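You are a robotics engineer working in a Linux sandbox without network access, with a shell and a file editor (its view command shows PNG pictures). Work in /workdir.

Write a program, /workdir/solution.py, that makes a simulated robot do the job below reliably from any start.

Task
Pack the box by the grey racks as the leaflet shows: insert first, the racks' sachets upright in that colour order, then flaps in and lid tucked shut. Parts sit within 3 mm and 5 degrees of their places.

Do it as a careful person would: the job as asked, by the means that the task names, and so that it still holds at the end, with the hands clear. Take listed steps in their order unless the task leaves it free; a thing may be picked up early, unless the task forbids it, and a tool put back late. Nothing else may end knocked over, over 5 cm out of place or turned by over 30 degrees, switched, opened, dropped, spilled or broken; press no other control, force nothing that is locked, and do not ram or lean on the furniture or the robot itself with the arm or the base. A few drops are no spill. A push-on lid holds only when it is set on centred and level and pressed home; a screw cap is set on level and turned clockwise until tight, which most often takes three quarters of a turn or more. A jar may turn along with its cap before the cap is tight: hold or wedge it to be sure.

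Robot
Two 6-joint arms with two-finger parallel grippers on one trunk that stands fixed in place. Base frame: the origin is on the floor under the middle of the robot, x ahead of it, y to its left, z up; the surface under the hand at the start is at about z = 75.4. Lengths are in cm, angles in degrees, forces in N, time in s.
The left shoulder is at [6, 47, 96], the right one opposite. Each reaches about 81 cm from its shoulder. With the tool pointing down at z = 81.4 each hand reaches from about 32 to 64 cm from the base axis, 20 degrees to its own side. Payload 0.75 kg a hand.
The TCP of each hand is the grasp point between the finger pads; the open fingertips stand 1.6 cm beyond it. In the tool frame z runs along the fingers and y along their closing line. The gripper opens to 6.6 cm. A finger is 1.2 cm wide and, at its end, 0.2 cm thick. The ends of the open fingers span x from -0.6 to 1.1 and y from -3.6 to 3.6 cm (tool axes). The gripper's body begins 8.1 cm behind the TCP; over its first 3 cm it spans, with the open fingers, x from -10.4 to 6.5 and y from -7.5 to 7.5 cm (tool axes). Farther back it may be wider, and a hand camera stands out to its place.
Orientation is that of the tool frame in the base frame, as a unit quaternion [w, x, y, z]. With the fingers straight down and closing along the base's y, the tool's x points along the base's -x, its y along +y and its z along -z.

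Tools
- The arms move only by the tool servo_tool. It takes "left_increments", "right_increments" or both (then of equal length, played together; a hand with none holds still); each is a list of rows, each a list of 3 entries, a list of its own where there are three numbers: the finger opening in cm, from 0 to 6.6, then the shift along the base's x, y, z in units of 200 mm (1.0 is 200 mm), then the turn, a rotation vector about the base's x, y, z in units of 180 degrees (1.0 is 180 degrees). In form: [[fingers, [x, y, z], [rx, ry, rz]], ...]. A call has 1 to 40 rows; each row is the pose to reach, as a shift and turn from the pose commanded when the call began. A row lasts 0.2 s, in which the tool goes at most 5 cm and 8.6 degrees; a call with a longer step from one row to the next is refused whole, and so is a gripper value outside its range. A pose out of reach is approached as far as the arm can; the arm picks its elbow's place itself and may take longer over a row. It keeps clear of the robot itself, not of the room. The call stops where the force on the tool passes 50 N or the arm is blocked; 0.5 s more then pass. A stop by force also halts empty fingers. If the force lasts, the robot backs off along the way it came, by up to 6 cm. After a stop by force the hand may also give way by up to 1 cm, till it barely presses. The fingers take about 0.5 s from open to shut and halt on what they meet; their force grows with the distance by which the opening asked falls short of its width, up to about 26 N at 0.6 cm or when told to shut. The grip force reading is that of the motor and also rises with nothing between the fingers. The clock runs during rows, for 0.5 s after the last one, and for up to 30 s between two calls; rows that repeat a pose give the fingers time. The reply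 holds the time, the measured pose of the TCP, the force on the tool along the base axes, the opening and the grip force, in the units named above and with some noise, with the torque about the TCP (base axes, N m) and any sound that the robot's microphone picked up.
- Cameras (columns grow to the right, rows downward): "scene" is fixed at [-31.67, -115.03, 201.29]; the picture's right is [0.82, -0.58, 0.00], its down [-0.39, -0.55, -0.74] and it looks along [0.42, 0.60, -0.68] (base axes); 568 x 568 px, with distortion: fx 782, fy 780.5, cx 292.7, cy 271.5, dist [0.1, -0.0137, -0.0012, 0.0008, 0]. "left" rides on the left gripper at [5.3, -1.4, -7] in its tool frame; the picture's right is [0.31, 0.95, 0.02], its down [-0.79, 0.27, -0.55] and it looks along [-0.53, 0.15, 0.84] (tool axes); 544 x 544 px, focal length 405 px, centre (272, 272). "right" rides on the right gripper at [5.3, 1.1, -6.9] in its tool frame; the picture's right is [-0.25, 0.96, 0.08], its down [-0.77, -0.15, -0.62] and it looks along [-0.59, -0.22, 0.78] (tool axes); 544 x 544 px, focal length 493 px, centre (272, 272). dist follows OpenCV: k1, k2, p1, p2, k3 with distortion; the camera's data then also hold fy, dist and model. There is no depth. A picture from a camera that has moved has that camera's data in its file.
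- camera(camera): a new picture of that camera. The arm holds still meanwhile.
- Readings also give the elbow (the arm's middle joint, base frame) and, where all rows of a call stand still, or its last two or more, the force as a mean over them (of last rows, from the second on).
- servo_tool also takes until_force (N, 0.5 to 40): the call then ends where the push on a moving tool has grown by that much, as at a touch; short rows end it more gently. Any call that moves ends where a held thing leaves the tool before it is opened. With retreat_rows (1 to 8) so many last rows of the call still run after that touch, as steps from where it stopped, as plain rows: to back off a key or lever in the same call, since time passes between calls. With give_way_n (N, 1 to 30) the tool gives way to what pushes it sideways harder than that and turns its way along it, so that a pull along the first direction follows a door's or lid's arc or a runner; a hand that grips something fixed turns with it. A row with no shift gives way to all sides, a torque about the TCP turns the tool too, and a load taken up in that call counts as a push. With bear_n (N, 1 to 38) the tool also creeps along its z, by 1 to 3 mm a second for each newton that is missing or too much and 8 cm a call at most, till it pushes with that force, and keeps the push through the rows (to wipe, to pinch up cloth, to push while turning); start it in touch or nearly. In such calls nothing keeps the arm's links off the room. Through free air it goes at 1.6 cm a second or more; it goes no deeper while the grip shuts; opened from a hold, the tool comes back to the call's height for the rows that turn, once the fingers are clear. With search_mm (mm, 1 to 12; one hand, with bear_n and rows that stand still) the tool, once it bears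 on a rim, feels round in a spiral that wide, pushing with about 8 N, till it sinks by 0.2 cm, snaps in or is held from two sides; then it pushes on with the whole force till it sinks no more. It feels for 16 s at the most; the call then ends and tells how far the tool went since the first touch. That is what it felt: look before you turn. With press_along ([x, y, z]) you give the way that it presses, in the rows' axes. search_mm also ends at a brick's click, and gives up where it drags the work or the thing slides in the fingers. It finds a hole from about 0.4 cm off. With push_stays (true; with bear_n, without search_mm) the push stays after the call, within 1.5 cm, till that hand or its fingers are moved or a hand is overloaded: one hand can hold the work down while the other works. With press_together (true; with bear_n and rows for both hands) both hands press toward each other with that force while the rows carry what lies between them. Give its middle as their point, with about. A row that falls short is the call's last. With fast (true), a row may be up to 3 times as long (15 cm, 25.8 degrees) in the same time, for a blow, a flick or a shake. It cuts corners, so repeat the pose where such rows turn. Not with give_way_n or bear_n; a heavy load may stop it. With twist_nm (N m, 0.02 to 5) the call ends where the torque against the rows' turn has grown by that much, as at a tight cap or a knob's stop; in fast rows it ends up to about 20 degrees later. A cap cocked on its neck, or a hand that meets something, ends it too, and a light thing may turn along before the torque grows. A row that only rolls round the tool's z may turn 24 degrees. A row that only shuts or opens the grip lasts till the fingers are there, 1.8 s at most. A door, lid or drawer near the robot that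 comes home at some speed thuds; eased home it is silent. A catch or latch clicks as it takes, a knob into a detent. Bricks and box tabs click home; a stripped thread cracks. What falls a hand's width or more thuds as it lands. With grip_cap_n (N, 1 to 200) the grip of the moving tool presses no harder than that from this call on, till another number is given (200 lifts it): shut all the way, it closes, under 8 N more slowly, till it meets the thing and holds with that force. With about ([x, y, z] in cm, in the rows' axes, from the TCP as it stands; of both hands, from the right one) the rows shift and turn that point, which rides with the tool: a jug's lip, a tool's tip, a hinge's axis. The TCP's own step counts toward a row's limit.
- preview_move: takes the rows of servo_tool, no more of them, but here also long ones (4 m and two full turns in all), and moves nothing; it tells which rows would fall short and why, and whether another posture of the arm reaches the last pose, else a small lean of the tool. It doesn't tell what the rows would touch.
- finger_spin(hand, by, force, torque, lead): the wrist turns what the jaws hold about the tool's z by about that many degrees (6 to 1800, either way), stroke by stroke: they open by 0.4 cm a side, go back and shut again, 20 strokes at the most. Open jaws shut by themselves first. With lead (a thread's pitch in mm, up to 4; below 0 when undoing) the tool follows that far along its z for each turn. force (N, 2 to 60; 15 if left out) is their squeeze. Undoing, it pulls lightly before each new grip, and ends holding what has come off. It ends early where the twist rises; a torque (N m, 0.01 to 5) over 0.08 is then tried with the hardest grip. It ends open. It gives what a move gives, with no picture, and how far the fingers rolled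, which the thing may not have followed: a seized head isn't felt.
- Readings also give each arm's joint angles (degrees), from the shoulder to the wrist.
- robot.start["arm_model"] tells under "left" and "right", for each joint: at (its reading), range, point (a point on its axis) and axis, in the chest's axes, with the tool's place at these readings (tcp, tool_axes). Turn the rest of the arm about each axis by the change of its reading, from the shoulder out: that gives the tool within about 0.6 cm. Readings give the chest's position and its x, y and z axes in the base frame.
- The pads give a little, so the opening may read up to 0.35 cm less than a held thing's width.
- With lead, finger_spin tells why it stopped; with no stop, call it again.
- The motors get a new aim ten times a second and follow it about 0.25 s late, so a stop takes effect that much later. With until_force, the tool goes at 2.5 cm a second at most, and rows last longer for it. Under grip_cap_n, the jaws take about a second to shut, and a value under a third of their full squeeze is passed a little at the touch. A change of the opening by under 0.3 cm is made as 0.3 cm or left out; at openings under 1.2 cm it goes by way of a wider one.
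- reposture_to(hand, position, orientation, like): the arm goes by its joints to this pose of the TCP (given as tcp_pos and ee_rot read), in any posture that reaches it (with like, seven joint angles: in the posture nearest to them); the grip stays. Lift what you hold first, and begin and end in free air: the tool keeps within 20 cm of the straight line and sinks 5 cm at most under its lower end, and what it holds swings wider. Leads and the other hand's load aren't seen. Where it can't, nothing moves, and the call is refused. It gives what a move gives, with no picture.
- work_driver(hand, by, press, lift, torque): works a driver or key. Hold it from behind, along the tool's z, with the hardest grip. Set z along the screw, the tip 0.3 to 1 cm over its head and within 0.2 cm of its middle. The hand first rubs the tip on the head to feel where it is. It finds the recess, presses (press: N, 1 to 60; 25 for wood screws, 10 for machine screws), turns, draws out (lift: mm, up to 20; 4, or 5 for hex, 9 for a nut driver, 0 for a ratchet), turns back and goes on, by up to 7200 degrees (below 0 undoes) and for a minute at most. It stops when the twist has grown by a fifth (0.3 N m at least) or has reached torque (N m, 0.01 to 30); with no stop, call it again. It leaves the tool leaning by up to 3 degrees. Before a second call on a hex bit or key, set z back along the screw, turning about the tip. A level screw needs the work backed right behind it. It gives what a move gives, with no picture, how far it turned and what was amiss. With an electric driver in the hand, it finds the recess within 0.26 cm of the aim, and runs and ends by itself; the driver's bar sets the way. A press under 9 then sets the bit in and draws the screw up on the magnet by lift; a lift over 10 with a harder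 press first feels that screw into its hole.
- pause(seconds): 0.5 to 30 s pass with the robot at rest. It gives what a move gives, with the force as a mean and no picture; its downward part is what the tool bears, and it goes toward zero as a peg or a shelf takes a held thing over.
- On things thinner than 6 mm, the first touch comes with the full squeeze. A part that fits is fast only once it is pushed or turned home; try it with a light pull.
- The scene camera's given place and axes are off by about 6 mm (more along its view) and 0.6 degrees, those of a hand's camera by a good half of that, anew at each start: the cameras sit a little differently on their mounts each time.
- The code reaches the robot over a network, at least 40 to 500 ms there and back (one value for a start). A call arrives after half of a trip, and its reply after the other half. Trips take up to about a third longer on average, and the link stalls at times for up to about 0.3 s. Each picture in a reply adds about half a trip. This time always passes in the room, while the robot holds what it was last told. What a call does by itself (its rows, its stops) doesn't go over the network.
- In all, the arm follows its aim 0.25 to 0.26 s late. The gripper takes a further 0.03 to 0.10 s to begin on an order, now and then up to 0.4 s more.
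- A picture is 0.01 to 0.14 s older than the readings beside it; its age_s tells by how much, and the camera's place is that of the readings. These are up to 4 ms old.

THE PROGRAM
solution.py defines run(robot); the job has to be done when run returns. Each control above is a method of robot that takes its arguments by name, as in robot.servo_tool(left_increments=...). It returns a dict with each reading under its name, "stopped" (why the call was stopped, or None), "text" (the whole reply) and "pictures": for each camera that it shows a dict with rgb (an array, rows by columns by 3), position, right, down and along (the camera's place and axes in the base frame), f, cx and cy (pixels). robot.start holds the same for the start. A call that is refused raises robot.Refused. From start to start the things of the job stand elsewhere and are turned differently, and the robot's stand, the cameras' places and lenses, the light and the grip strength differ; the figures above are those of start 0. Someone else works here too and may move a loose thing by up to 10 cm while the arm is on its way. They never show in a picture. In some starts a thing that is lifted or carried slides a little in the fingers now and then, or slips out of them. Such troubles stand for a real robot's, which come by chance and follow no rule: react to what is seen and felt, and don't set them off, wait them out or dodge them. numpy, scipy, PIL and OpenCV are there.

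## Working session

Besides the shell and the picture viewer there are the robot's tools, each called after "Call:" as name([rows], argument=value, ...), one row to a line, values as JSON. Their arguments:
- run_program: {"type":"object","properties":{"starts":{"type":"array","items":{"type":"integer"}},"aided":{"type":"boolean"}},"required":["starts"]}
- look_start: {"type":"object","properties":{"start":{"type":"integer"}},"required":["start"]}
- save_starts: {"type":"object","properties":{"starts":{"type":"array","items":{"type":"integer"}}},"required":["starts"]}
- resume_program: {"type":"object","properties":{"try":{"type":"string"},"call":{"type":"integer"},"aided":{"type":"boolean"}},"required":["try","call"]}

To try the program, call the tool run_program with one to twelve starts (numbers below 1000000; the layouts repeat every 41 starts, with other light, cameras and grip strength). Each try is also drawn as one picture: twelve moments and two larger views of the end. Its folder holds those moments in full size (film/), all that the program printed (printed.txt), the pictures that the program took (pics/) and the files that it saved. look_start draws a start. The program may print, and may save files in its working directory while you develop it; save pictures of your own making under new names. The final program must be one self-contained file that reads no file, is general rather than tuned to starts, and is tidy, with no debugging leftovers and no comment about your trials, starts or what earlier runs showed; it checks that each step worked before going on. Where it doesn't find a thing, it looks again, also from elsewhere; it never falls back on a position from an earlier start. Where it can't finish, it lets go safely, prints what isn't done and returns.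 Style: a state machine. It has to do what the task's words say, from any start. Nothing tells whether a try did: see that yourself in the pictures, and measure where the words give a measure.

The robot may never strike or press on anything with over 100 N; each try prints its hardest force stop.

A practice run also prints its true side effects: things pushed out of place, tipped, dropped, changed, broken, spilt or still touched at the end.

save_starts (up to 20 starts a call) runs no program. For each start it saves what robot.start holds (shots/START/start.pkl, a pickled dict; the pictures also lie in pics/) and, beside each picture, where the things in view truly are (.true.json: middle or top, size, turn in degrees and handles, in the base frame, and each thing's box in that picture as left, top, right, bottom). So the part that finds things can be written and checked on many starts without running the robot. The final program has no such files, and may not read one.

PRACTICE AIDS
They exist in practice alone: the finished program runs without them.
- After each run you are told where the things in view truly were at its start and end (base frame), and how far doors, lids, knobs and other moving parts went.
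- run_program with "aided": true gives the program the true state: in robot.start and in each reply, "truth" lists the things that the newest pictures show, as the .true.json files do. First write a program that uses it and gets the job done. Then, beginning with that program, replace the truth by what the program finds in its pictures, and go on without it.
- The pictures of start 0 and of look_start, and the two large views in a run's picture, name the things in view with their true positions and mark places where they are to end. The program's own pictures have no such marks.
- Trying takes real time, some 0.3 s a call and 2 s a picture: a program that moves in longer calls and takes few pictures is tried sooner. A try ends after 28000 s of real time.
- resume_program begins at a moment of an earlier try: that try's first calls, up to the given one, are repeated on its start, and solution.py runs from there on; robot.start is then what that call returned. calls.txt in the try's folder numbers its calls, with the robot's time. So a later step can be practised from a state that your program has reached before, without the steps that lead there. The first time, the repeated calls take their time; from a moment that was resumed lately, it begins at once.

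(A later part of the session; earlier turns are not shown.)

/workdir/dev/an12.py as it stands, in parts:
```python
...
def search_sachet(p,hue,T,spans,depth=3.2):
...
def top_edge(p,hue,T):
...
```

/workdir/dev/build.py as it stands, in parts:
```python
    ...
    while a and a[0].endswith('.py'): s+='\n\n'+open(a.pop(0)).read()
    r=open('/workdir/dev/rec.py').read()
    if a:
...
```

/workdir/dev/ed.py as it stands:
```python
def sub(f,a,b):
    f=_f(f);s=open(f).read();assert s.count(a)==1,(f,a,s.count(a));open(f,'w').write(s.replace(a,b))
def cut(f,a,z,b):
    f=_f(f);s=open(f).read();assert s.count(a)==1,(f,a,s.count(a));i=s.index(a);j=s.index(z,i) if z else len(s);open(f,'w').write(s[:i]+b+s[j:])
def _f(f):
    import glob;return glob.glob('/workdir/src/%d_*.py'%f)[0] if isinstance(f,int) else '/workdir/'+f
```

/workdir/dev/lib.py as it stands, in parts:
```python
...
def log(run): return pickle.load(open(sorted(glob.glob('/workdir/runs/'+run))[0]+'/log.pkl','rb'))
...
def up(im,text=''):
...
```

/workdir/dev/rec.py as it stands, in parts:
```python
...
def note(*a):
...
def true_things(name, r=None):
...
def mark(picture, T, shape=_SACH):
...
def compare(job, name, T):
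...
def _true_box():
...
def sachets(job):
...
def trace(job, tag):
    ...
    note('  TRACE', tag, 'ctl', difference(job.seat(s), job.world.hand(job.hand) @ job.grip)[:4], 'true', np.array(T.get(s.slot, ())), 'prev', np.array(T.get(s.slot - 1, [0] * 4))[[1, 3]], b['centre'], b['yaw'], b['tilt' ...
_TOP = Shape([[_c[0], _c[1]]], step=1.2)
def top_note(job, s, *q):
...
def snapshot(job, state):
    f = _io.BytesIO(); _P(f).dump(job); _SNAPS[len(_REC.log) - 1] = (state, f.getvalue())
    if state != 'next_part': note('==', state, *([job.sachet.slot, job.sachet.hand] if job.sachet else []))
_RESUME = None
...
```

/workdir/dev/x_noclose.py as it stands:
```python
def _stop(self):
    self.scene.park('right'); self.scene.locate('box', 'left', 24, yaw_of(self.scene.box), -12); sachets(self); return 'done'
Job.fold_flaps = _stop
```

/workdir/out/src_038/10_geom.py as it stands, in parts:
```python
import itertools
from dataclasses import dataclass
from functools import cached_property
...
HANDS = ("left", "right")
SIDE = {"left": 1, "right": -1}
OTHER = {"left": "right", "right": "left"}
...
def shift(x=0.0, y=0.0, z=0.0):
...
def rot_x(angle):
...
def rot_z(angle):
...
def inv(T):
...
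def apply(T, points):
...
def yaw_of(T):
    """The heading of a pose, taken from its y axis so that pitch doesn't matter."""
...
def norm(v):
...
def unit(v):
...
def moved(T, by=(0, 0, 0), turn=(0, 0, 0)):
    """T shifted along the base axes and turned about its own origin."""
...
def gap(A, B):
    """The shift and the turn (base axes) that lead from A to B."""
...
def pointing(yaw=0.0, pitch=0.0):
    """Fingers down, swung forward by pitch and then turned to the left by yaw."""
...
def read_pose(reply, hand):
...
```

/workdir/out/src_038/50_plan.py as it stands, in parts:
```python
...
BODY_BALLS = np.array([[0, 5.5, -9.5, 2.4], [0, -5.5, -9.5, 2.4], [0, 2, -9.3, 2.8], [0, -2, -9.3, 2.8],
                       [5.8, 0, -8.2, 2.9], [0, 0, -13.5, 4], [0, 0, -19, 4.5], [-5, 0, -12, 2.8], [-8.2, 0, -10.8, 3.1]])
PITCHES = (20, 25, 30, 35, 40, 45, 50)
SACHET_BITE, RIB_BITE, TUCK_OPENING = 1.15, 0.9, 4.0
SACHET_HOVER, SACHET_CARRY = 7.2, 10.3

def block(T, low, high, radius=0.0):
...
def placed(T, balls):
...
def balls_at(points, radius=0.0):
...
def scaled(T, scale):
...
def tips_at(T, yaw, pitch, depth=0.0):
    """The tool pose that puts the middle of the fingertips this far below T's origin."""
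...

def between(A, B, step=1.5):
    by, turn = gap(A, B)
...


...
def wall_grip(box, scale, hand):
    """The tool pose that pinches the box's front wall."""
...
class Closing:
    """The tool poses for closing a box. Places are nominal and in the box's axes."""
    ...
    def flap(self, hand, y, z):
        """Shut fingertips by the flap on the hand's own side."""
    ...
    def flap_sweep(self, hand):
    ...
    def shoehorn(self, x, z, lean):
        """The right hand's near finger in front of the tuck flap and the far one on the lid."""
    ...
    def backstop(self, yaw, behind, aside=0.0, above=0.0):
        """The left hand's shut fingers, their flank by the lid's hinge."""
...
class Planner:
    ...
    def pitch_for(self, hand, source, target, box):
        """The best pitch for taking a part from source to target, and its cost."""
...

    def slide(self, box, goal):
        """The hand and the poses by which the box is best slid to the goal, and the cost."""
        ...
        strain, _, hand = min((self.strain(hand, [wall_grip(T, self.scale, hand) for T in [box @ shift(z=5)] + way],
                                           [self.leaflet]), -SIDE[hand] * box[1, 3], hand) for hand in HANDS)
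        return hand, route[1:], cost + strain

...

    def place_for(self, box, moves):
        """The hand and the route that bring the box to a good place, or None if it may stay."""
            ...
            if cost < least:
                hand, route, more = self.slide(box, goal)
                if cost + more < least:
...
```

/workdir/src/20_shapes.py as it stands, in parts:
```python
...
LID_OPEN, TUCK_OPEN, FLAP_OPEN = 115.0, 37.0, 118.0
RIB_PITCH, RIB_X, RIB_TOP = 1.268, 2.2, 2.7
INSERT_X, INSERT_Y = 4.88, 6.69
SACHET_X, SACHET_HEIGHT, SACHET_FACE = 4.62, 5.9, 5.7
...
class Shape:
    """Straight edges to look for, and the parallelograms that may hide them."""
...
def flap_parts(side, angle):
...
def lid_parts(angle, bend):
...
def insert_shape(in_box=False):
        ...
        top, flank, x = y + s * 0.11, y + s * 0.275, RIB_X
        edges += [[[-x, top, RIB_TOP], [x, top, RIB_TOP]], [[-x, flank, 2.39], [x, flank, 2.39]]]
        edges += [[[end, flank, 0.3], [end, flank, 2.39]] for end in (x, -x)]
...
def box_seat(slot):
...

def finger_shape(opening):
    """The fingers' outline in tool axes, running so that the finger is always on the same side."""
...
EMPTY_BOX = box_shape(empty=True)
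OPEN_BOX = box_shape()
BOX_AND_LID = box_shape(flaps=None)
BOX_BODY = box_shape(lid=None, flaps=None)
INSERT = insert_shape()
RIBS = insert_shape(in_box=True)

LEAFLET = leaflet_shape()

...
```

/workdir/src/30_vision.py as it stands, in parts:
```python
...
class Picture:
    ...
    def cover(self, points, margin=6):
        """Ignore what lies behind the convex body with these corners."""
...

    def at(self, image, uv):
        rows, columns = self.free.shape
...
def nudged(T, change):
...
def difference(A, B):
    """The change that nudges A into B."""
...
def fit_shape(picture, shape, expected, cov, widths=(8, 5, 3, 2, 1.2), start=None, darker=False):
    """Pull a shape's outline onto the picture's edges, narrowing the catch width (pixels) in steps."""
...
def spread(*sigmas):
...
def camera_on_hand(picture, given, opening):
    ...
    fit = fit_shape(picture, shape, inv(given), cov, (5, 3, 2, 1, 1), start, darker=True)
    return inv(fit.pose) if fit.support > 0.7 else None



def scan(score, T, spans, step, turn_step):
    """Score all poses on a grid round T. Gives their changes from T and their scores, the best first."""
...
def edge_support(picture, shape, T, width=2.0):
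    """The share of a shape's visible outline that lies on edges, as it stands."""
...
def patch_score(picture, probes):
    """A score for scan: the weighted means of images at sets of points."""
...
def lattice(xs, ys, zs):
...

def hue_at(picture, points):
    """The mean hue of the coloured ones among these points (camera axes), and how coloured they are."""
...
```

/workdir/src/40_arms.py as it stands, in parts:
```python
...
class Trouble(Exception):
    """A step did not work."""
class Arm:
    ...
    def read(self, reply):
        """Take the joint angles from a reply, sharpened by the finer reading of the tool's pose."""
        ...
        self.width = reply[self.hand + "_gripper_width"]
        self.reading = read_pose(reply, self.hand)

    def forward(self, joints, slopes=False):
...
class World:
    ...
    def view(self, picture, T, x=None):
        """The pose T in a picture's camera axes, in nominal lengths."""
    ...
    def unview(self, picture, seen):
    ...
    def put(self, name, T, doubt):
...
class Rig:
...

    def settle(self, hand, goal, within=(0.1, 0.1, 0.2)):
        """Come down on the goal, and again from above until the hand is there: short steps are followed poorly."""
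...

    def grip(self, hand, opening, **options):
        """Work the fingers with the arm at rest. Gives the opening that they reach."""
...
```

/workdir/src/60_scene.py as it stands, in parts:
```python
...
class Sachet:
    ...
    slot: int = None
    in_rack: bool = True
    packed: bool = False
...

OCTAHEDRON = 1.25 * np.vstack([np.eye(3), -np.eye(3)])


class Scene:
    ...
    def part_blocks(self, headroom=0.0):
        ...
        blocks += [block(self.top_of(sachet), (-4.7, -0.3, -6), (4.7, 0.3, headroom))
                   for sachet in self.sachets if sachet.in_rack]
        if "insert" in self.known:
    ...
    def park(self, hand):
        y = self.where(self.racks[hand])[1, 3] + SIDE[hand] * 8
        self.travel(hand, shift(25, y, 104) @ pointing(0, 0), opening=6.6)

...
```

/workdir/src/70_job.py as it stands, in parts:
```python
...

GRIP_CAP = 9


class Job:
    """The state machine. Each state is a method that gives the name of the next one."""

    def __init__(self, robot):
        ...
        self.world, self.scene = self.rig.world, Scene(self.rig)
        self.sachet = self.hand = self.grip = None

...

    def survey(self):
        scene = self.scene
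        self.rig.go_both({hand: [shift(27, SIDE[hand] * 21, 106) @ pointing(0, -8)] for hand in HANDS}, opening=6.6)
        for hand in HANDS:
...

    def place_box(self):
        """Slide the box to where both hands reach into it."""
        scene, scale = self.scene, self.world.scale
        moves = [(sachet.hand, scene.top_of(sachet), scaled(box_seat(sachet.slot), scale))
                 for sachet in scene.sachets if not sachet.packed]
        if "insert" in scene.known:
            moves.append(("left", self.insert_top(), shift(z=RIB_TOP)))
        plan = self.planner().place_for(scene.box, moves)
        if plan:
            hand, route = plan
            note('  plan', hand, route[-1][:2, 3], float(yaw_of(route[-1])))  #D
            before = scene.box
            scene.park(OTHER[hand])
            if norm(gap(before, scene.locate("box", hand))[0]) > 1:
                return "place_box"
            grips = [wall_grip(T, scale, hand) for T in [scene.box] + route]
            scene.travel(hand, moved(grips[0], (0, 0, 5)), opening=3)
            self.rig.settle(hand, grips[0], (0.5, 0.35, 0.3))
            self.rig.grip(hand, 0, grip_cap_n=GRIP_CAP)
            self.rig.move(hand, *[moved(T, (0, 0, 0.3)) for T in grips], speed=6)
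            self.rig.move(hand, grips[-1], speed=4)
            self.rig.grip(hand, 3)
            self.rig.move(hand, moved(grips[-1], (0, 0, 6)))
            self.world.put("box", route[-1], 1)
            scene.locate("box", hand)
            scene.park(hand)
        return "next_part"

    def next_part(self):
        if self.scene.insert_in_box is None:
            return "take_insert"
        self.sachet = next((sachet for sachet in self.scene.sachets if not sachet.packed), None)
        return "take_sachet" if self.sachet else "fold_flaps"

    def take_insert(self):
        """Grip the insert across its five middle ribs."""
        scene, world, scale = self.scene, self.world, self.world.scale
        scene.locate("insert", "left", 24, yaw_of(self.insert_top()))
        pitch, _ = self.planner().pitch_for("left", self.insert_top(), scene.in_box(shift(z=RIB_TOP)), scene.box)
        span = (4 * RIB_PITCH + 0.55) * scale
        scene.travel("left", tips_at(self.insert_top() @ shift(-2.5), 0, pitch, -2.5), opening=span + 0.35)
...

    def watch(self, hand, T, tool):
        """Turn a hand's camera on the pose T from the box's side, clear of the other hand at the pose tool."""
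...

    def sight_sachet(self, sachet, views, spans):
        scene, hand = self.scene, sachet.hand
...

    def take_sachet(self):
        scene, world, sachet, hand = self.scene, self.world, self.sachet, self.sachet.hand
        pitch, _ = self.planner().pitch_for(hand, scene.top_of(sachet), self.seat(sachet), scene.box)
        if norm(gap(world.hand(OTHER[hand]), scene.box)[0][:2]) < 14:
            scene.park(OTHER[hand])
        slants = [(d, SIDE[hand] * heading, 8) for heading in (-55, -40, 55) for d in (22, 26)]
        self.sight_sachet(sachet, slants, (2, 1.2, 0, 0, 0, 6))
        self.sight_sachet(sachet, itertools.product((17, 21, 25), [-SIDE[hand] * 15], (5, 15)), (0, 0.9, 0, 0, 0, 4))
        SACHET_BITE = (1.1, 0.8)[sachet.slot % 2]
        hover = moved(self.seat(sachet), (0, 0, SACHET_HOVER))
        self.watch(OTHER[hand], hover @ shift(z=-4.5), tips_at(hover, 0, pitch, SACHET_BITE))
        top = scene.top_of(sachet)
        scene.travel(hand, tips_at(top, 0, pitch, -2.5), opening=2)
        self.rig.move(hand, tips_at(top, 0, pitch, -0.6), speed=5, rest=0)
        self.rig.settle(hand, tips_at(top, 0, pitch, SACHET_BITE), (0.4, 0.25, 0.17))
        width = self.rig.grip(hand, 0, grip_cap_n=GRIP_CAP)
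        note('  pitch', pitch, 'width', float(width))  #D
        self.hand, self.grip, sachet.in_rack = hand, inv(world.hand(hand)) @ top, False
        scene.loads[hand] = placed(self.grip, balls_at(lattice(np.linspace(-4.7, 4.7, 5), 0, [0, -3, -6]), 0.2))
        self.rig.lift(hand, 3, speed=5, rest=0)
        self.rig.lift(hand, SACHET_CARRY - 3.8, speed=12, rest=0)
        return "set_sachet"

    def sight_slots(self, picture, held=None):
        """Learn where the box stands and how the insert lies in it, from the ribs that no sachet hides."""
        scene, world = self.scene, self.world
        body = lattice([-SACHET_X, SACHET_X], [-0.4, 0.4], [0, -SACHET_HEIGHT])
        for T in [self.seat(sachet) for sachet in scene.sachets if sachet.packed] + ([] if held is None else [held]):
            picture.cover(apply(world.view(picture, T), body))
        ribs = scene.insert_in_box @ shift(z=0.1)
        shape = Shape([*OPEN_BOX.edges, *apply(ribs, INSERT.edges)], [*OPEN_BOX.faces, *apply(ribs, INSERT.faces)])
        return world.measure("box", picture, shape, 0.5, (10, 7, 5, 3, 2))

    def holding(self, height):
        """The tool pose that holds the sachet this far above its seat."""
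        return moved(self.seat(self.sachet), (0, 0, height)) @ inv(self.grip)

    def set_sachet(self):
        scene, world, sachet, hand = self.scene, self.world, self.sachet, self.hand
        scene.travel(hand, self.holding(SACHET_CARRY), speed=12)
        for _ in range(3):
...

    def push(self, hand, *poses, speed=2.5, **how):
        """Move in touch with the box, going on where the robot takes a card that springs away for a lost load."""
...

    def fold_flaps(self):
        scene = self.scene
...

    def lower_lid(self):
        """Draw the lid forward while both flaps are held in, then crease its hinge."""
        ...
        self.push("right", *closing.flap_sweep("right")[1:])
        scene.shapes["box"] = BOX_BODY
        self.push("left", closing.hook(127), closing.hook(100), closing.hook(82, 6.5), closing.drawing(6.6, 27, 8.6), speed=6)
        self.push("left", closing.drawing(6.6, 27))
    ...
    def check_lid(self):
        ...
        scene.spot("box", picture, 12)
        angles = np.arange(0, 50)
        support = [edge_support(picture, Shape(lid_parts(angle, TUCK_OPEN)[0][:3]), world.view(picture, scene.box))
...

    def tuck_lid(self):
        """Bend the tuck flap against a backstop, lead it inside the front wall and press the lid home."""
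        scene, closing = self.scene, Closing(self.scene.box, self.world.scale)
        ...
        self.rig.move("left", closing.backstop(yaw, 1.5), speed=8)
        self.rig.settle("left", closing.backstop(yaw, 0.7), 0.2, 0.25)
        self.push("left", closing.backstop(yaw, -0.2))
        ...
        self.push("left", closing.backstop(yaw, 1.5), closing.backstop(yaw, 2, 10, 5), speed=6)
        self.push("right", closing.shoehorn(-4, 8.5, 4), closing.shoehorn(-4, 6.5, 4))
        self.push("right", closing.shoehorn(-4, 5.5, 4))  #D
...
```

```bash
cd /workdir && cp -r src out/src_043 && cat > /tmp/e.py <<'E'
exec(open('/workdir/dev/ed.py').read())
sub(20,'''def finger_shape(opening):''','''def sachet_shape(depth):
    """A sachet's outline down to this depth."""
    a, b, c, d = ([x, 0, z] for x, z in ((-SACHET_X, -depth), (-SACHET_X, 0), (SACHET_X, 0), (SACHET_X, -depth)))
    return Shape([[a, b], [b, c], [c, d]] + [[d, a]] * (depth == SACHET_HEIGHT), step=0.3)


def finger_shape(opening):''')
sub(20,"RIB_PITCH, RIB_X, RIB_TOP = 1.268, 2.2, 2.7","RIB_PITCH, RIB_X, RIB_FLANK, RIB_TOP = 1.268, 2.2, 2.39, 2.7")
s=open(_f(20)).read().replace('flank, 2.39]','flank, RIB_FLANK]').replace("RIBS = insert_shape(in_box=True)\n\n","RIBS = insert_shape(in_box=True)\n");open(_f(20),'w').write(s)
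sub(10,"import itertools\n","import copy\nimport itertools\nfrom collections import Counter\n")
sub(30,'''    def at(self, image, uv):''','''    def without(self, *bodies):
        picture = copy.copy(self)
        picture.free = self.free.copy()
        for points in bodies:
            picture.cover(points)
        return picture

    def at(self, image, uv):''')
sub(30,"if fit.support > 0.7 else None\n\n\n","if fit.support > 0.7 else None\n\n")
sub(30,'''def hue_at(picture''','''def side_edges(picture, hue, T):
    """How far along its length from T a sachet lies, by the upper part of its two ends, and how clear that is."""
    colour = cv2.cvtColor(np.float32([[[hue % 360, 1, 1]]]), cv2.COLOR_HSV2RGB)[0, 0]
    image = np.log(picture.rgb + 10) @ unit(colour - colour.mean())
    inner, outer = (lattice(np.outer([1, -1], SACHET_X + side * np.array([0.05, 0.1, 0.15])).ravel(), 0,
                            np.linspace(-1, -0.25, 10)) for side in (-1, 1))
    changes, scores = scan(patch_score(picture, [(image, inner, 1), (image, outer, -1)]), T, (0.55, 0, 0, 0, 0, 0), 0.02, 1)
    return changes[0][0], scores[0]


def hue_at(picture''')
sub(40,'''        self.reading = read_pose(reply, self.hand)
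''','''        self.squeezes = reply[self.hand + "_grip_force"] > 2
        self.reading = read_pose(reply, self.hand)
''')
cut(40,'''    def settle(self''','''    def grip(self''','''    def settle(self, hand, goal, within):
        """Come down on the goal, and again from above until the hand is there: short steps are followed poorly."""
        for hops in range(8):
            self.move(hand, *[moved(goal, (0, 0, 1.4))] * (hops > 0), goal, speed=4.5, rest=0)
            error = apply(rot_z(-yaw_of(goal)), gap(goal, self.world.hand(hand))[0])
            note('  settle', hand[0], hops, error)  #D
            if (np.abs(error) < np.multiply(within, 1 + 0.12 * hops)).all():
                break

''')
sub(50,"SACHET_BITE, RIB_BITE, TUCK_OPENING = 1.15, 0.9, 4.0\nSACHET_HOVER, SACHET_CARRY = 7.2, 10.3","TUCK_OPENING = 4.0")
sub(50,'''    def slide(self, box, goal):''','''    def slide(self, box, goal, hands):''')
sub(50,"-SIDE[hand] * box[1, 3], hand) for hand in HANDS)","-SIDE[hand] * box[1, 3], hand) for hand in hands)")
sub(50,"def place_for(self, box, moves):","def place_for(self, box, moves, hands):")
sub(50,"self.slide(box, goal)","self.slide(box, goal, hands)")
cut(60,'''    in_rack: bool = True''','''

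OCTAHEDRON''','''    status: str = "racked"        # then "held" and "packed", or "lost"
    offset: tuple = (0.0, 0.0)    # of its top edge from where it belongs, along and across the slot
    straightened: int = 0
''')
sub(60,"if sachet.in_rack]",'if sachet.status == "racked"]')
sub(60,"pointing(0, 0), opening=6.6)","pointing(0, 0), opening=None if len(self.loads[hand]) else 6.6)")

sub(70,"GRIP_CAP = 9\n","""GRIP_CAP = 9
SACHET_BITE, SACHET_HOVER, SACHET_CARRY = 1.2, 7.2, 10.3
SACHET_LEAN, RELEASE_OPENING = 2.4, 1.0
SACHET_BODY = lattice([-SACHET_X, SACHET_X], [-0.4, 0.4], [0, -SACHET_HEIGHT])
""")
sub(70,'''    def survey(self):
        scene = self.scene
''','''    def packed(self):
        return [sachet for sachet in self.scene.sachets if sachet.status == "packed"]

    def held(self):
        return self.world.hand(self.hand) @ self.grip

    def take_up(self, hand, T, outline):
        self.hand, self.grip = hand, inv(self.world.hand(hand)) @ T
        self.scene.loads[hand] = placed(self.grip, outline)

    def let_go(self, opening):
        self.rig.grip(self.hand, opening)
        self.grip, self.scene.loads[self.hand] = None, np.zeros((0, 4))

    def free_hands(self):
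        return HANDS if self.grip is None else (OTHER[self.hand],)

    def sight_box(self, picture):
        before = self.scene.box
        if not self.scene.spot("box", picture, 12):
            raise Trouble("the box can't be seen")
        by, turn = gap(before, self.scene.box)
        if norm(by) > 2 or norm(turn) > 10:
            raise Trouble("the box has moved")

    def survey(self):
        scene = self.scene = Scene(self.rig)
''')
cut(70,'''    def place_box(self):''','''    def watch(self''','''    def place_box(self):
        """Slide the box to where both hands reach into it."""
        scene, scale = self.scene, self.world.scale
        moves = [(sachet.hand, scene.top_of(sachet), scaled(box_seat(sachet.slot), scale))
                 for sachet in scene.sachets if sachet.status != "packed"]
        if "insert" in scene.known:
            moves.append(("left", self.insert_top(), shift(z=RIB_TOP)))
        plan = self.planner().place_for(scene.box, moves, self.free_hands())
        if not plan:
            return "next_step"
        hand, route = plan
        note('  plan', hand, route[-1][:2, 3], float(yaw_of(route[-1])))  #D
        before = scene.box
        scene.park(OTHER[hand])
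        if norm(gap(before, scene.locate("box", hand))[0]) > 1:
            raise Trouble("the box has moved")
        scene.travel(hand, moved(wall_grip(scene.box, scale, hand), (0, 0, 6)), opening=6.6)
        self.sight_box(scene.look(hand))
        grips = [wall_grip(T, scale, hand) for T in [scene.box] + route]
        self.rig.move(hand, moved(grips[0], (0, 0, 4)), opening=3)
        self.rig.settle(hand, grips[0], (0.5, 0.35, 0.3))
        self.rig.grip(hand, 0, grip_cap_n=GRIP_CAP)
        self.rig.move(hand, *[moved(T, (0, 0, 0.3)) for T in grips], speed=6)
        self.rig.move(hand, grips[-1], speed=4)
        self.rig.grip(hand, 3)
        self.rig.move(hand, moved(grips[-1], (0, 0, 6)))
        self.world.put("box", route[-1], 1)
        if norm(gap(route[-1], scene.locate("box", hand))[0]) > 2:
            raise Trouble("the box didn't come along")
        scene.park(hand)
        return "next_step"

    def next_step(self):
        scene = self.scene
        if scene.insert_in_box is None:
            return "set_insert" if self.grip is not None else "take_insert" if "insert" in scene.known else "check_insert"
        self.sachet = next((sachet for sachet in scene.sachets if sachet.status != "packed"), None)
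        if self.sachet:
            return {"racked": "take_sachet", "held": "set_sachet", "lost": "check_sachets"}[self.sachet.status]
        return "check_flaps" if scene.lid == LID_OPEN else "check_lid"

    def take_insert(self):
        """Grip the insert across its five middle ribs, no deeper than lets the fingers open between them."""
        scene, world, scale = self.scene, self.world, self.world.scale
        scene.locate("insert", "left", 24, yaw_of(self.insert_top()))
        pitch, _ = self.planner().pitch_for("left", self.insert_top(), scene.in_box(shift(z=RIB_TOP)), scene.box)
        span = (4 * RIB_PITCH + 0.55) * scale
        bite = RIB_TOP - RIB_FLANK + finger_depth(0.52, pitch)
        scene.travel("left", tips_at(self.insert_top() @ shift(-2.5), 0, pitch, -2.5), opening=span + 0.35)
        if not world.measure("insert", scene.look("left"), INSERT, 0.65, (12, 8, 5, 3, 2)):
            raise Trouble("the insert isn't under the hand")
        top = self.insert_top() @ shift(0.25)
        self.rig.move("left", *[tips_at(top, 0, pitch, depth) for depth in (-3.7, -2.2)], speed=4.5, rest=0)
        self.rig.settle("left", tips_at(top, 0, pitch, -0.9), (0.25, 0.12, 0.3))
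        self.rig.settle("left", tips_at(top, 0, pitch, bite), (0.3, 0.25, 0.12))
        width = self.rig.grip("left", 0, grip_cap_n=GRIP_CAP)
        note('  width', float(width), float(span), 'pitch', pitch)  #D
        if abs(width - span) > 0.4:
            self.rig.grip("left", min(width + 0.3, 6.6))
            raise Trouble("the fingers missed the insert's ribs")
        self.take_up("left", self.insert_top() @ shift(z=-RIB_TOP * scale),
                     balls_at(lattice(np.linspace(-5, 5, 4), np.linspace(-6.8, 6.8, 5), 0)))
        scene.known.discard("insert")
        self.rig.lift("left", 10.5, speed=8)
        return "set_insert"

''')
cut(70,'''    def watch(self''','''    def sight_sachet(''','''    def watch(self, hand, T, tool, headings=(82, 70, 58, 46, 35), pitches=(32, 22)):
        """Turn a hand's camera on the pose T from the box's side, clear of the other hand at the pose tool."""
        avoid = [block(shift(*ball[:3]), (0, 0, -8), (0, 0, 3), ball[3] + 1) for ball in placed(tool, BODY_BALLS)]
        views = [(distance, yaw_of(self.scene.box) - SIDE[hand] * heading, pitch)
                 for heading in headings for pitch in pitches for distance in (26, 30)]
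        self.scene.face(hand, T[:3, 3], views, avoid)

    def set_insert(self):
        scene, world = self.scene, self.world

        def holding(height, back=0.0):
            return scene.in_box(shift(back, 0, height)) @ inv(self.grip)

        self.watch("right", scene.in_box(shift(z=7.5)), holding(7.5))
        self.sight_box(scene.look("right"))
        scene.travel("left", holding(11))
        for height in (9.4, 7.7):
            self.rig.settle("left", holding(height), (0.3, 0.3, 0.4))
            for hand, doubt in (("left", spread(0.2, 0.15, 0.2, 1, 3, 1)), ("right", spread(0.15, 0.05, 0.15, 0.5, 1, 0.5))):
                picture = scene.look(hand)
                fit = fit_shape(picture, INSERT, world.view(picture, self.held()), doubt, (6, 4, 3, 2, 1.5))
                note('  held', hand, float(fit.support), fit.change); mark(picture, fit.pose, INSERT)  #D
                scene.spot("box", picture.without(apply(fit.pose, INSERT.points)))
                if fit.support > 0.6:
                    self.grip = inv(world.hand("left")) @ world.unview(picture, fit.pose)
                elif hand == "left":
                    raise Trouble("the insert isn't in the hand")
            compare(self, 'insert', self.held() @ shift(z=1.35))  #D
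        self.rig.move("left", holding(8.8, 0.12), speed=6, rest=0)
        self.rig.settle("left", holding(7.2, 0.12), (0.1, 0.08, 0.3))
        self.rig.move("left", holding(5.7, 0.12), holding(4), holding(2.2), speed=4.5, rest=0)
        self.rig.settle("left", holding(0.6), (0.13, 0.3, 0.3))
        self.let_go(self.rig.arms["left"].width + 0.3)
        self.rig.lift("left", 1.2, speed=4.5, rest=0)
        if self.rig.grip("left", 6.6) < 6.45:
            note('  WEDGED')  #D
            self.rig.grip("left", self.rig.arms["left"].width - 0.3)
        self.rig.lift("left", 8)
        return "check_insert"

    def check_insert(self):
        scene, world = self.scene, self.world
        scene.shapes["box"] = OPEN_BOX
        scene.face("left", scene.in_box(shift(z=4))[:3, 3],
                   [(distance, yaw_of(scene.box), pitch) for pitch in (-15, -8, 0, 8, 16) for distance in (24, 21, 19)])
        picture = scene.look("left")
        world.loosen("box", 0.2)
        self.sight_box(picture)
        floor = world.view(picture, scene.in_box(shift(z=0.1)))
        fit = fit_shape(picture, RIBS, floor, spread(0.15, 0.15, 0.1, 0.5, 0.5, 1), (4, 3, 2, 1.2))
        note('  insert in box', float(fit.support), fit.change); mark(picture, fit.pose, RIBS)  #D
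        compare(self, 'insert', world.unview(picture, fit.pose) @ shift(z=1.35))  #D
        if fit.support < 0.6:
            raise Trouble("the insert doesn't lie in the box")
        scene.insert_in_box = nudged(np.eye(4), fit.change * [1, 1, 0, 0, 0, 1])
        return "next_step"

''')
cut(70,'''    def take_sachet(self):''','''    def push(self''','''    def take_sachet(self):
        scene, world, sachet, hand = self.scene, self.world, self.sachet, self.sachet.hand
        self.pitch, _ = self.planner().pitch_for(hand, scene.top_of(sachet), self.seat(sachet), scene.box)
        if norm(gap(world.hand(OTHER[hand]), scene.box)[0][:2]) < 14:
            scene.park(OTHER[hand])
        slants = [(d, SIDE[hand] * heading, 8) for heading in (-55, -40, 55) for d in (22, 26)]
        self.sight_sachet(sachet, slants, (2, 1.2, 0, 0, 0, 6))
        self.sight_sachet(sachet, itertools.product((17, 21, 25), [-SIDE[hand] * 15], (5, 15)), (0, 0.9, 0, 0, 0, 4))
        top = scene.top_of(sachet)
        scene.travel(hand, tips_at(top, 0, self.pitch, -2.5), opening=2)
        self.rig.move(hand, tips_at(top, 0, self.pitch, -0.6), speed=5, rest=0)
        self.pinch_sachet(hand, top, SACHET_BITE)
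        self.rig.lift(hand, 3, speed=5, rest=0)
        self.rig.lift(hand, SACHET_CARRY - 3.8, speed=12, rest=0)
        return "set_sachet"

    def pinch_sachet(self, hand, top, bite):
        self.rig.settle(hand, tips_at(top, 0, self.pitch, bite), (0.4, 0.25, 0.15))
        width = self.rig.grip(hand, 0, grip_cap_n=GRIP_CAP)
        note('  pitch', self.pitch, 'width', float(width))  #D
        if not self.rig.arms[hand].squeezes or width > 0.7:
            self.rig.grip(hand, width + RELEASE_OPENING)
            raise Trouble(f"the fingers missed a {self.sachet.colour} sachet")
        self.sachet.status = "held"
        self.take_up(hand, top, balls_at(lattice(np.linspace(-4.7, 4.7, 5), 0, [0, -3, -6]), 0.2))
        self.grip[1, 3] = 0

    def slots_in(self, picture):
        """The picture less what the sachets hide of the insert."""
        poses = [self.seat(sachet) for sachet in self.packed()] + ([] if self.grip is None else [self.held()])
        return picture.without(*(apply(self.world.view(picture, T), SACHET_BODY) for T in poses))

    def sight_slots(self, picture):
        """Learn where the box stands from its outline and the free ribs."""
        ribs = self.scene.insert_in_box @ shift(z=0.1)
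        shape = Shape([*OPEN_BOX.edges, *apply(ribs, INSERT.edges)], [*OPEN_BOX.faces, *apply(ribs, INSERT.faces)])
        return self.world.measure("box", self.slots_in(picture), shape, 0.5, (10, 7, 5, 3, 2))

    def sight_held(self, cov, depth=SACHET_HEIGHT):
        """See with the other hand how the sachet hangs in the fingers. Takes and gives the doubt about that."""
        world, hue, picture = self.world, self.sachet.hue, self.scene.look(OTHER[self.hand])
        T, quality = search_sachet(picture, hue, world.view(picture, self.held()), (2, 0, 1.2, 0, 12, 0), min(depth, 3.2))
        if cov[3, 3] > 9:
            T, quality = search_sachet(picture, hue, T, (0.3, 0, 0.3, 10, 4, 10), SACHET_FACE)
        if quality < 0.2:
            raise Trouble(f"the {self.sachet.colour} sachet can't be seen in the hand")
        self.sight_box(picture.without(apply(T, SACHET_BODY)))
        expected = world.view(picture, self.held())
        slip = difference(expected, T) * [1, 0, 1, 0, 1, 0]
        cov = cov + spread(0.04, 0.04, 0.04, 0.3, 0.3, 0.3) + spread(*slip) * (norm(slip / [1, 1, 1, 9, 9, 9]) > 0.4)
        fit = fit_shape(picture, sachet_shape(depth), expected, cov, (5, 4, 3, 2), T)
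        note('  held', float(quality), float(fit.support), fit.change); mark(picture, fit.pose, sachet_shape(depth))  #D
        self.grip = nudged(self.grip, fit.change)
        hang(self)  #D
        return fit.cov

    def lean(self):
        """A sachet is set down leaning on the rib away from the others, as it would else topple farther."""
        return -SACHET_LEAN if self.sachet.slot == 9 else SACHET_LEAN

    def holding(self, height):
        """The tool pose that holds the sachet this far above its seat."""
        tall = SACHET_HEIGHT * self.world.scale
        return self.seat(self.sachet) @ shift(z=height - tall) @ rot_x(self.lean()) @ shift(z=tall) @ inv(self.grip)

    def set_sachet(self):
        scene, hand, other = self.scene, self.hand, OTHER[self.hand]
        middle = self.seat(self.sachet) @ shift(z=SACHET_HOVER - 4.5)
        self.watch(other, middle, self.holding(SACHET_HOVER), (48, 55, 40, 62), (22, 32))
        scene.travel(hand, self.holding(SACHET_CARRY), speed=12)
        self.rig.move(hand, self.holding(SACHET_HOVER), speed=5)
        self.sight_slots(scene.look(hand))
        about_pinch = np.eye(6)
        about_pinch[1, 3] = -np.radians(SACHET_BITE)
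        cov = self.sight_held(about_pinch @ spread(0.4, 0.06, 0.3, 5, 3, 5) @ about_pinch.T)
        self.watch(other, middle, self.holding(SACHET_HOVER))
        cov = self.sight_held(cov)
        self.rig.move(hand, self.holding(SACHET_HOVER + 0.8), speed=5, rest=0)
        self.rig.move(hand, self.holding(SACHET_HOVER - 0.6), self.holding(4.6), speed=5, rest=0)
        self.rig.settle(hand, self.holding(3.1), (0.25, 0.15, 0.3))
        hang(self)  #D
        self.sight_held(cov, 1.5)
        self.release_sachet()
        return "check_sachets"

    def finger_room(self, across):
        """How deep the opened fingers may reach at this offset from the slot, between neighbours and walls."""
        slot, taken, depths = self.sachet.slot, [sachet.slot for sachet in self.packed()], [np.inf]
        for side in (1, -1):
            room = RIB_PITCH * self.world.scale - side * across - RELEASE_OPENING / 2
            if slot - side in taken:
                depths.append(finger_depth(room + (0.1 if side * across < 0 else 0.35), self.pitch))
            elif slot - side not in range(10):
                depths.append(finger_depth(room, self.pitch) - 0.35)
        return min(depths)

    def release_sachet(self):
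        """Lower the sachet as far as the fingers have room, and let go."""
        hand = self.hand
        bite = -apply(inv(self.grip), [0.27, 0, 1.6])[2]
        room = self.finger_room(-SACHET_HEIGHT * np.radians(self.lean()))
        self.rig.settle(hand, self.holding(max(bite - room, 0.05)), (0.11, 0.08, 0.17))
        trace(self, 'low')  #D
        self.let_go(RELEASE_OPENING)
        self.sachet.status = "lost"
        trace(self, 'open')  #D
        self.rig.lift(hand, 1.1, speed=6, rest=0)
        self.rig.grip(hand, 1.8)
        self.rig.lift(hand, 4.5, rest=0)
        trace(self, 'off')  #D

    def look_into_box(self, heading, pitches):
        """A close picture of the sachets' tops, and the box's pose in it."""
        scene, world = self.scene, self.world
        views = [(distance, yaw_of(scene.box) + heading, pitch) for pitch in pitches for distance in (18, 20, 16)]
        scene.face(self.hand, self.seat(self.sachet)[:3, 3], views)
        picture = scene.look(self.hand)
        self.sight_box(picture)
        fit = fit_shape(picture, OPEN_BOX, world.view(picture, scene.box), spread(0.1, 0.1, 0.05, 0.2, 0.2, 0.3), (3, 2, 1.2))
        return picture, fit.pose

    def check_sachets(self):
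        """Measure the tops of the sachet last handled and of its neighbours."""
        scene, world, last = self.scene, self.world, self.sachet
        world.loosen("box", 0.1)
        above, box_above = self.look_into_box(0, (-15, -5, 5, 15, 25))
        aside, box_aside = self.look_into_box(-90 * SIDE[self.hand], (0, 8, 16, 24, 32))
        last.status = "packed"
        fit = fit_shape(self.slots_in(above), RIBS, box_above @ scene.insert_in_box @ shift(z=0.1),
                        spread(0.08, 0.12, 0.02, 0.1, 0.1, 0.5), (4, 3, 2, 1.2))
        note('  ribs', float(fit.support), fit.count, fit.change)  #D
        if fit.support > 0.55:
            scene.insert_in_box = nudged(scene.insert_in_box, fit.change * [1, 1, 0, 0, 0, 1])
        near = [sachet for sachet in self.packed() if abs(sachet.slot - last.slot) < 2]
        for sachet in near:
            seat = scaled(inv(scene.box) @ self.seat(sachet), 1 / world.scale)
            across, quality = top_edge(above, sachet.hue, box_above @ seat)
            along_slot, clear = side_edges(aside, sachet.hue, box_aside @ seat @ shift(y=across))
            sachet.offset = along_slot, across
            mark(above, box_above @ seat @ shift(y=across), _TOP); top_note(self, sachet, quality, clear)  #D
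        return "next_step"

    def straighten_sachet(self):
        """Take a seated sachet by its top edge and set it down anew."""
        scene, sachet, hand = self.scene, self.sachet, self.hand
        sachet.straightened += 1
        top = self.seat(sachet) @ shift(*sachet.offset) @ rot_x(self.lean())
        self.pitch, _ = self.planner().pitch_for(hand, top, top, scene.box)
        scene.travel(hand, tips_at(top, 0, self.pitch, -4.5), opening=RELEASE_OPENING)
        self.rig.move(hand, tips_at(top, 0, self.pitch, -2.6), speed=5, rest=0)
        self.rig.settle(hand, tips_at(top, 0, self.pitch, -1.0), (0.3, 0.12, 0.3))
        self.pinch_sachet(hand, top, np.clip(self.finger_room(sachet.offset[1]), 0.4, SACHET_BITE))
        self.rig.move(hand, self.holding(1.6), speed=4.5, rest=0)
        self.release_sachet()
        return "check_sachets"

''')
cut(70,'''    def fold_flaps(self):''','''    def lower_lid(''','''    def open_flaps(self, picture):
        """The hands on whose sides a flap still stands up."""
        box = self.world.view(picture, self.scene.box)
        support = {hand: max(edge_support(picture, Shape(flap_parts(SIDE[hand], angle)[0], step=0.2), box)
                             for angle in range(100, 130, 3)) for hand in HANDS}
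        note('  flaps', np.array(list(support.values())))  #D
        return [hand for hand in HANDS if support[hand] > 0.45]

    def check_flaps(self):
        scene = self.scene
        scene.park("right")
        scene.locate("box", "left", 26, yaw_of(scene.box), 0)
        seen_open = self.open_flaps(scene.look("left"))
        self.unfolded = [hand for hand in HANDS if hand in self.unfolded + seen_open]
        sachets(self)  #D
        return "fold_flaps" if self.unfolded else "lower_lid"

    def fold_flaps(self):
        scene = self.scene
        for hand in list(self.unfolded):
            scene.park(OTHER[hand])
            closing = Closing(scene.locate("box", hand, 24, yaw_of(scene.box), -12), self.world.scale)
            sweep = closing.flap_sweep(hand)
            scene.travel(hand, closing.flap(hand, 10, 11), sweep[0], opening=0)
            scene.shapes["box"] = BOX_AND_LID
            self.push(hand, *sweep[1:])
            self.push(hand, closing.flap(hand, 5.7, 9), closing.flap(hand, 8, 13), speed=6)
            self.unfolded.remove(hand)
        return "check_flaps"

''')
sub(70,'''        scene.shapes["box"] = BOX_BODY
''','''        scene.shapes["box"], scene.lid = BOX_BODY, 70
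''')
cut(70,'''        angles = np.arange(0, 50)''','''    def tuck_lid''','''        angles = np.r_[0:50, 50:130:3]
        support = [edge_support(picture, Shape(lid_parts(angle, TUCK_OPEN)[0][:3]), world.view(picture, scene.box))
                   for angle in angles]
        scene.lid = angles[np.argmax(support)]
        note('  lid', scene.lid, float(max(support)), np.array(support[:8])); self.open_flaps(picture); sachets(self)  #D
        return "lower_lid" if scene.lid > 50 else "tuck_lid" if scene.lid > 9 else "press_lid" if scene.lid > 2 else "finish"

''')
sub(70,"closing.backstop(yaw, 0.7), 0.2, 0.25)","closing.backstop(yaw, 0.7), (0.6, 0.3, 0.2))")
sub(70,"lead it inside the front wall and press the lid home.","and lead it inside the front wall.")
cut(70,'''        self.push("right", closing.shoehorn(-4, 8.5, 4), closing''',None,'''        self.press(closing)
        return "check_lid"

    def press(self, closing):
        self.push("right", closing.shoehorn(-4, 8.5, 4), closing.shoehorn(-4, 5.8, 4))
        self.push("right", closing.shoehorn(-4, 12, 4), speed=6)

    def press_lid(self):
        closing = Closing(self.scene.box, self.world.scale)
        self.scene.travel("right", closing.shoehorn(-4, 12, 4), opening=TUCK_OPENING * self.world.scale)
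        self.press(closing)
        return "check_lid"

    def finish(self):
        for hand in HANDS:
            self.scene.park(hand)
        print("The box is packed and shut.")
        return "done"

    def recover(self):
        """Get the hands clear, and find out what they still hold and where the box stands."""
        scene, world = self.scene, self.world
        if not scene.sachets:
            return "survey"
        if self.grip is not None and not self.rig.arms[self.hand].squeezes:
            self.let_go(self.rig.arms[self.hand].width)
            if self.sachet:
                self.sachet.status = "lost"
        for hand in HANDS:
            if hand in self.free_hands() and self.rig.arms[hand].squeezes:
                self.rig.grip(hand, min(self.rig.arms[hand].width + 1.5, 6.6))
            self.rig.go(hand, moved(world.hand(hand), (0, 0, max(world.table + 16 - world.hand(hand)[2, 3], 0))), speed=6)
        hand = max(self.free_hands(), key=lambda hand: SIDE[hand] * scene.box[1, 3])
        scene.park(OTHER[hand])
        world.loosen("box", 0.3)
        scene.locate("box", hand)
        return "place_box" if scene.shapes["box"] in (EMPTY_BOX, OPEN_BOX) else "next_step"

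    def run(self, state="survey"):
        visits = Counter()
        while state != "done":
            snapshot(self, state)  #D
            visits[state, self.sachet] += 1
            if visits[state, self.sachet] > 3 and state not in ("next_step", "check_lid", "check_sachets", "place_box"):
                print("giving up in", state)
                break
            try:
                state = getattr(self, state)()
            except (Trouble, self.rig.robot.Refused) as trouble:
                print(f"{state}: {trouble}")
                note('TROUBLE', trouble)  #D
                state = "recover"
        snapshot(self, state)  #D


def run(robot):
    Job(robot).run()
''')
sub(70,"self.sachet = self.hand = self.grip = None","self.sachet = self.hand = self.grip = self.pitch = None\n        self.unfolded = list(HANDS)")
sub(50,'''def between(A, B''','''def finger_depth(thickness, pitch):
    """How deep the middle of the fingertips lies below the level at which a finger has grown so thick."""
    return (thickness - 0.23) / 0.43 * np.cos(np.radians(pitch + 11.5)) - 0.49 * np.sin(np.radians(pitch))


def between(A, B''')
sub('dev/rec.py','_TOP = Shape','''def hang(job):
    if not _true_box(): return
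    B, k, _ = _true_box(); M = inv(job.scene.box) @ job.held()
    a = min((apply(inv(B @ M), t['corners'] + [t['centre']]) for t in true_things('sachet')), key=lambda a: norm(a[4] + [0, 0, 3]))
    note('  HANG', a[4] + [0, 0, 2.95 * k], 'bot', a[a[:, 2] < -4.4, 1], 'top', a[a[:, 2] > -1.4, 1])
_TOP = Shape''')
sub('dev/rec.py',"state != 'next_part'","state != 'next_step'")
sub('dev/x_noclose.py',"Job.fold_flaps","Job.check_flaps")
E
python3 /tmp/e.py && python3 dev/build.py && cat dev/dry.py | head -40; grep -n "in_rack\|\.packed\b[^(]\|next_part\|RIB_BITE" src/*.py
```

```text
exec(open('/workdir/dev/lib.py').read())
from multiprocessing import Pool
import time
SHOW=list(map(int,sys.argv[1:]));ORDER=['orange','yellow','green','red','purple']
def one(s):
    t0=time.time();T=truth(s);S=T['sachets']
    if len(S)<10: return None
    st=start(s);arms={h:Arm(st,h) for h in HANDS};b=T['box'];k=b['size'][0]/14;z=b['centre'][2]-3.3*k
    B=pose((0,0,b['yaw']+90),b['centre'][:2]+[z]);I=pose((0,0,wrap(T['insert']['yaw']+90+20,180)-20),T['insert']['centre'][:2]+[z])
    stand=[block(I,[-5,-6.8,0],[5,6.8,12])];moves=[('left',I@shift(z=2.7),shift(z=2.8))];used=set();R=[]
    for h,g in zip(HANDS,(S[:5],S[5:])):
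        c=np.array([t['centre'] for t in g]);d=np.median(-np.diff(c,axis=0),0);Rk=pose((0,0,np.degrees(np.arctan2(-d[0],d[1]))),[*c.mean(0)[:2],z]);R.append(Rk)
        l=apply(inv(Rk),c);stand.append(block(Rk,[l[:,0].min()-4.7,-7.8*k,0],[l[:,0].max()+4.7,7.8*k,16]))
        for t,p in zip(g,l):
            slot=2*ORDER.index(NAME[t['name'].split()[0]]);slot+=slot in used;used.add(slot)
            moves.append((h,Rk@shift(p[0],p[1],6.7*k),scaled(box_seat(slot),k)))
    lf=T.get('leaflet') or (survey(s)[2]['leaflet'] if s in SURVEYED else None)
    Lf,kl=(pose((0,0,lf['yaw']+90),lf['centre'][:2]+[z])@shift(-lf['size'][1]/2),lf['size'][0]/42.4) if lf else (shift(*(R[1][:3,3]+[9,-11,0])),1)
    leaf=block(Lf@rot_y(15),[0,-21.2*kl,0],[4,21.2*kl,30.6*kl])
    P=Planner(arms,k,leaf,stand,min(r[0,3] for r in R)-4)
    r=P.place_for(B,moves);G=r[1][-1] if r else B
    pc=[P.pitch_for(h,a,G@t,G) for h,a,t in moves]
    sl=min(arms[h].slack_in_reach(tips_at(G@t,0,p[0],-9)) for (h,a,t),p in zip(moves,pc))
    class F: start=st;Refused=RuntimeError
    J=Job(F());W=J.world;Sc=J.scene;W.x[:2]=z,k;W.put('box',G,.1);Sc.known.add('box');Sc.leaflet=True;Sc.leaflet_block=lambda:leaf
    Sc.racks=dict(zip(HANDS,R));Sc.where=lambda T,h=0:T;msgs=[];worst={'j5':0,'jump':0,'apart':99,'margin':99,'wx':99};state=['']
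    for h,a in J.rig.arms.items():
        a.mount=shift(5.3,-1.3*SIDE[h],-7);a.joints=J.rig.path(h,[shift(27,SIDE[h]*21,106)@pointing(0,-8)],16)[-1]
    globals().update(note=lambda *a:msgs.append(state[0]+str(a[1:])[:14]) if 'TIGHT' in a[0] else 0,tell=lambda *a:0,sachets=lambda *a:0,edge_support=lambda *a:0)
    def gb(routes,speed=16,opening=None,**kw):
        for h,ps in routes.items():
            a=J.rig.arms[h];p=J.rig.path(h,ps,speed)
            if opening is not None: a.width=opening
            if p is None: raise Trouble('reach '+h+str(apply(inv(G),ps[-1][:3,3])))
            if s in SHOW: print(state[0],h,'wx %.0f jump %.0f'%(np.abs(np.array(p)[:,4]).min(),np.abs(np.diff([a.joints]+p,axis=0)).max()),p[-1].round())
            for q in p:
                worst['jump']=max(worst['jump'],np.abs(q-a.joints).max());a.joints=q;worst['j5']=max(worst['j5'],abs(q[3]))
                worst['margin']=min(worst['margin'],(q-a.range[:,0]).min(),(a.range[:,1]-q).min());worst['wx']=min(worst['wx'],abs(q[4]))
                u,v=(placed(W.hand(g),Sc.balls(g)) for g in HANDS);d=float((norm(u[:,None,:3]-v[:,:3])-u[:,None,3]-v[:,3]).min())
                if d<worst['apart']: worst['apart']=d;state[1:]=[state[0]]
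```

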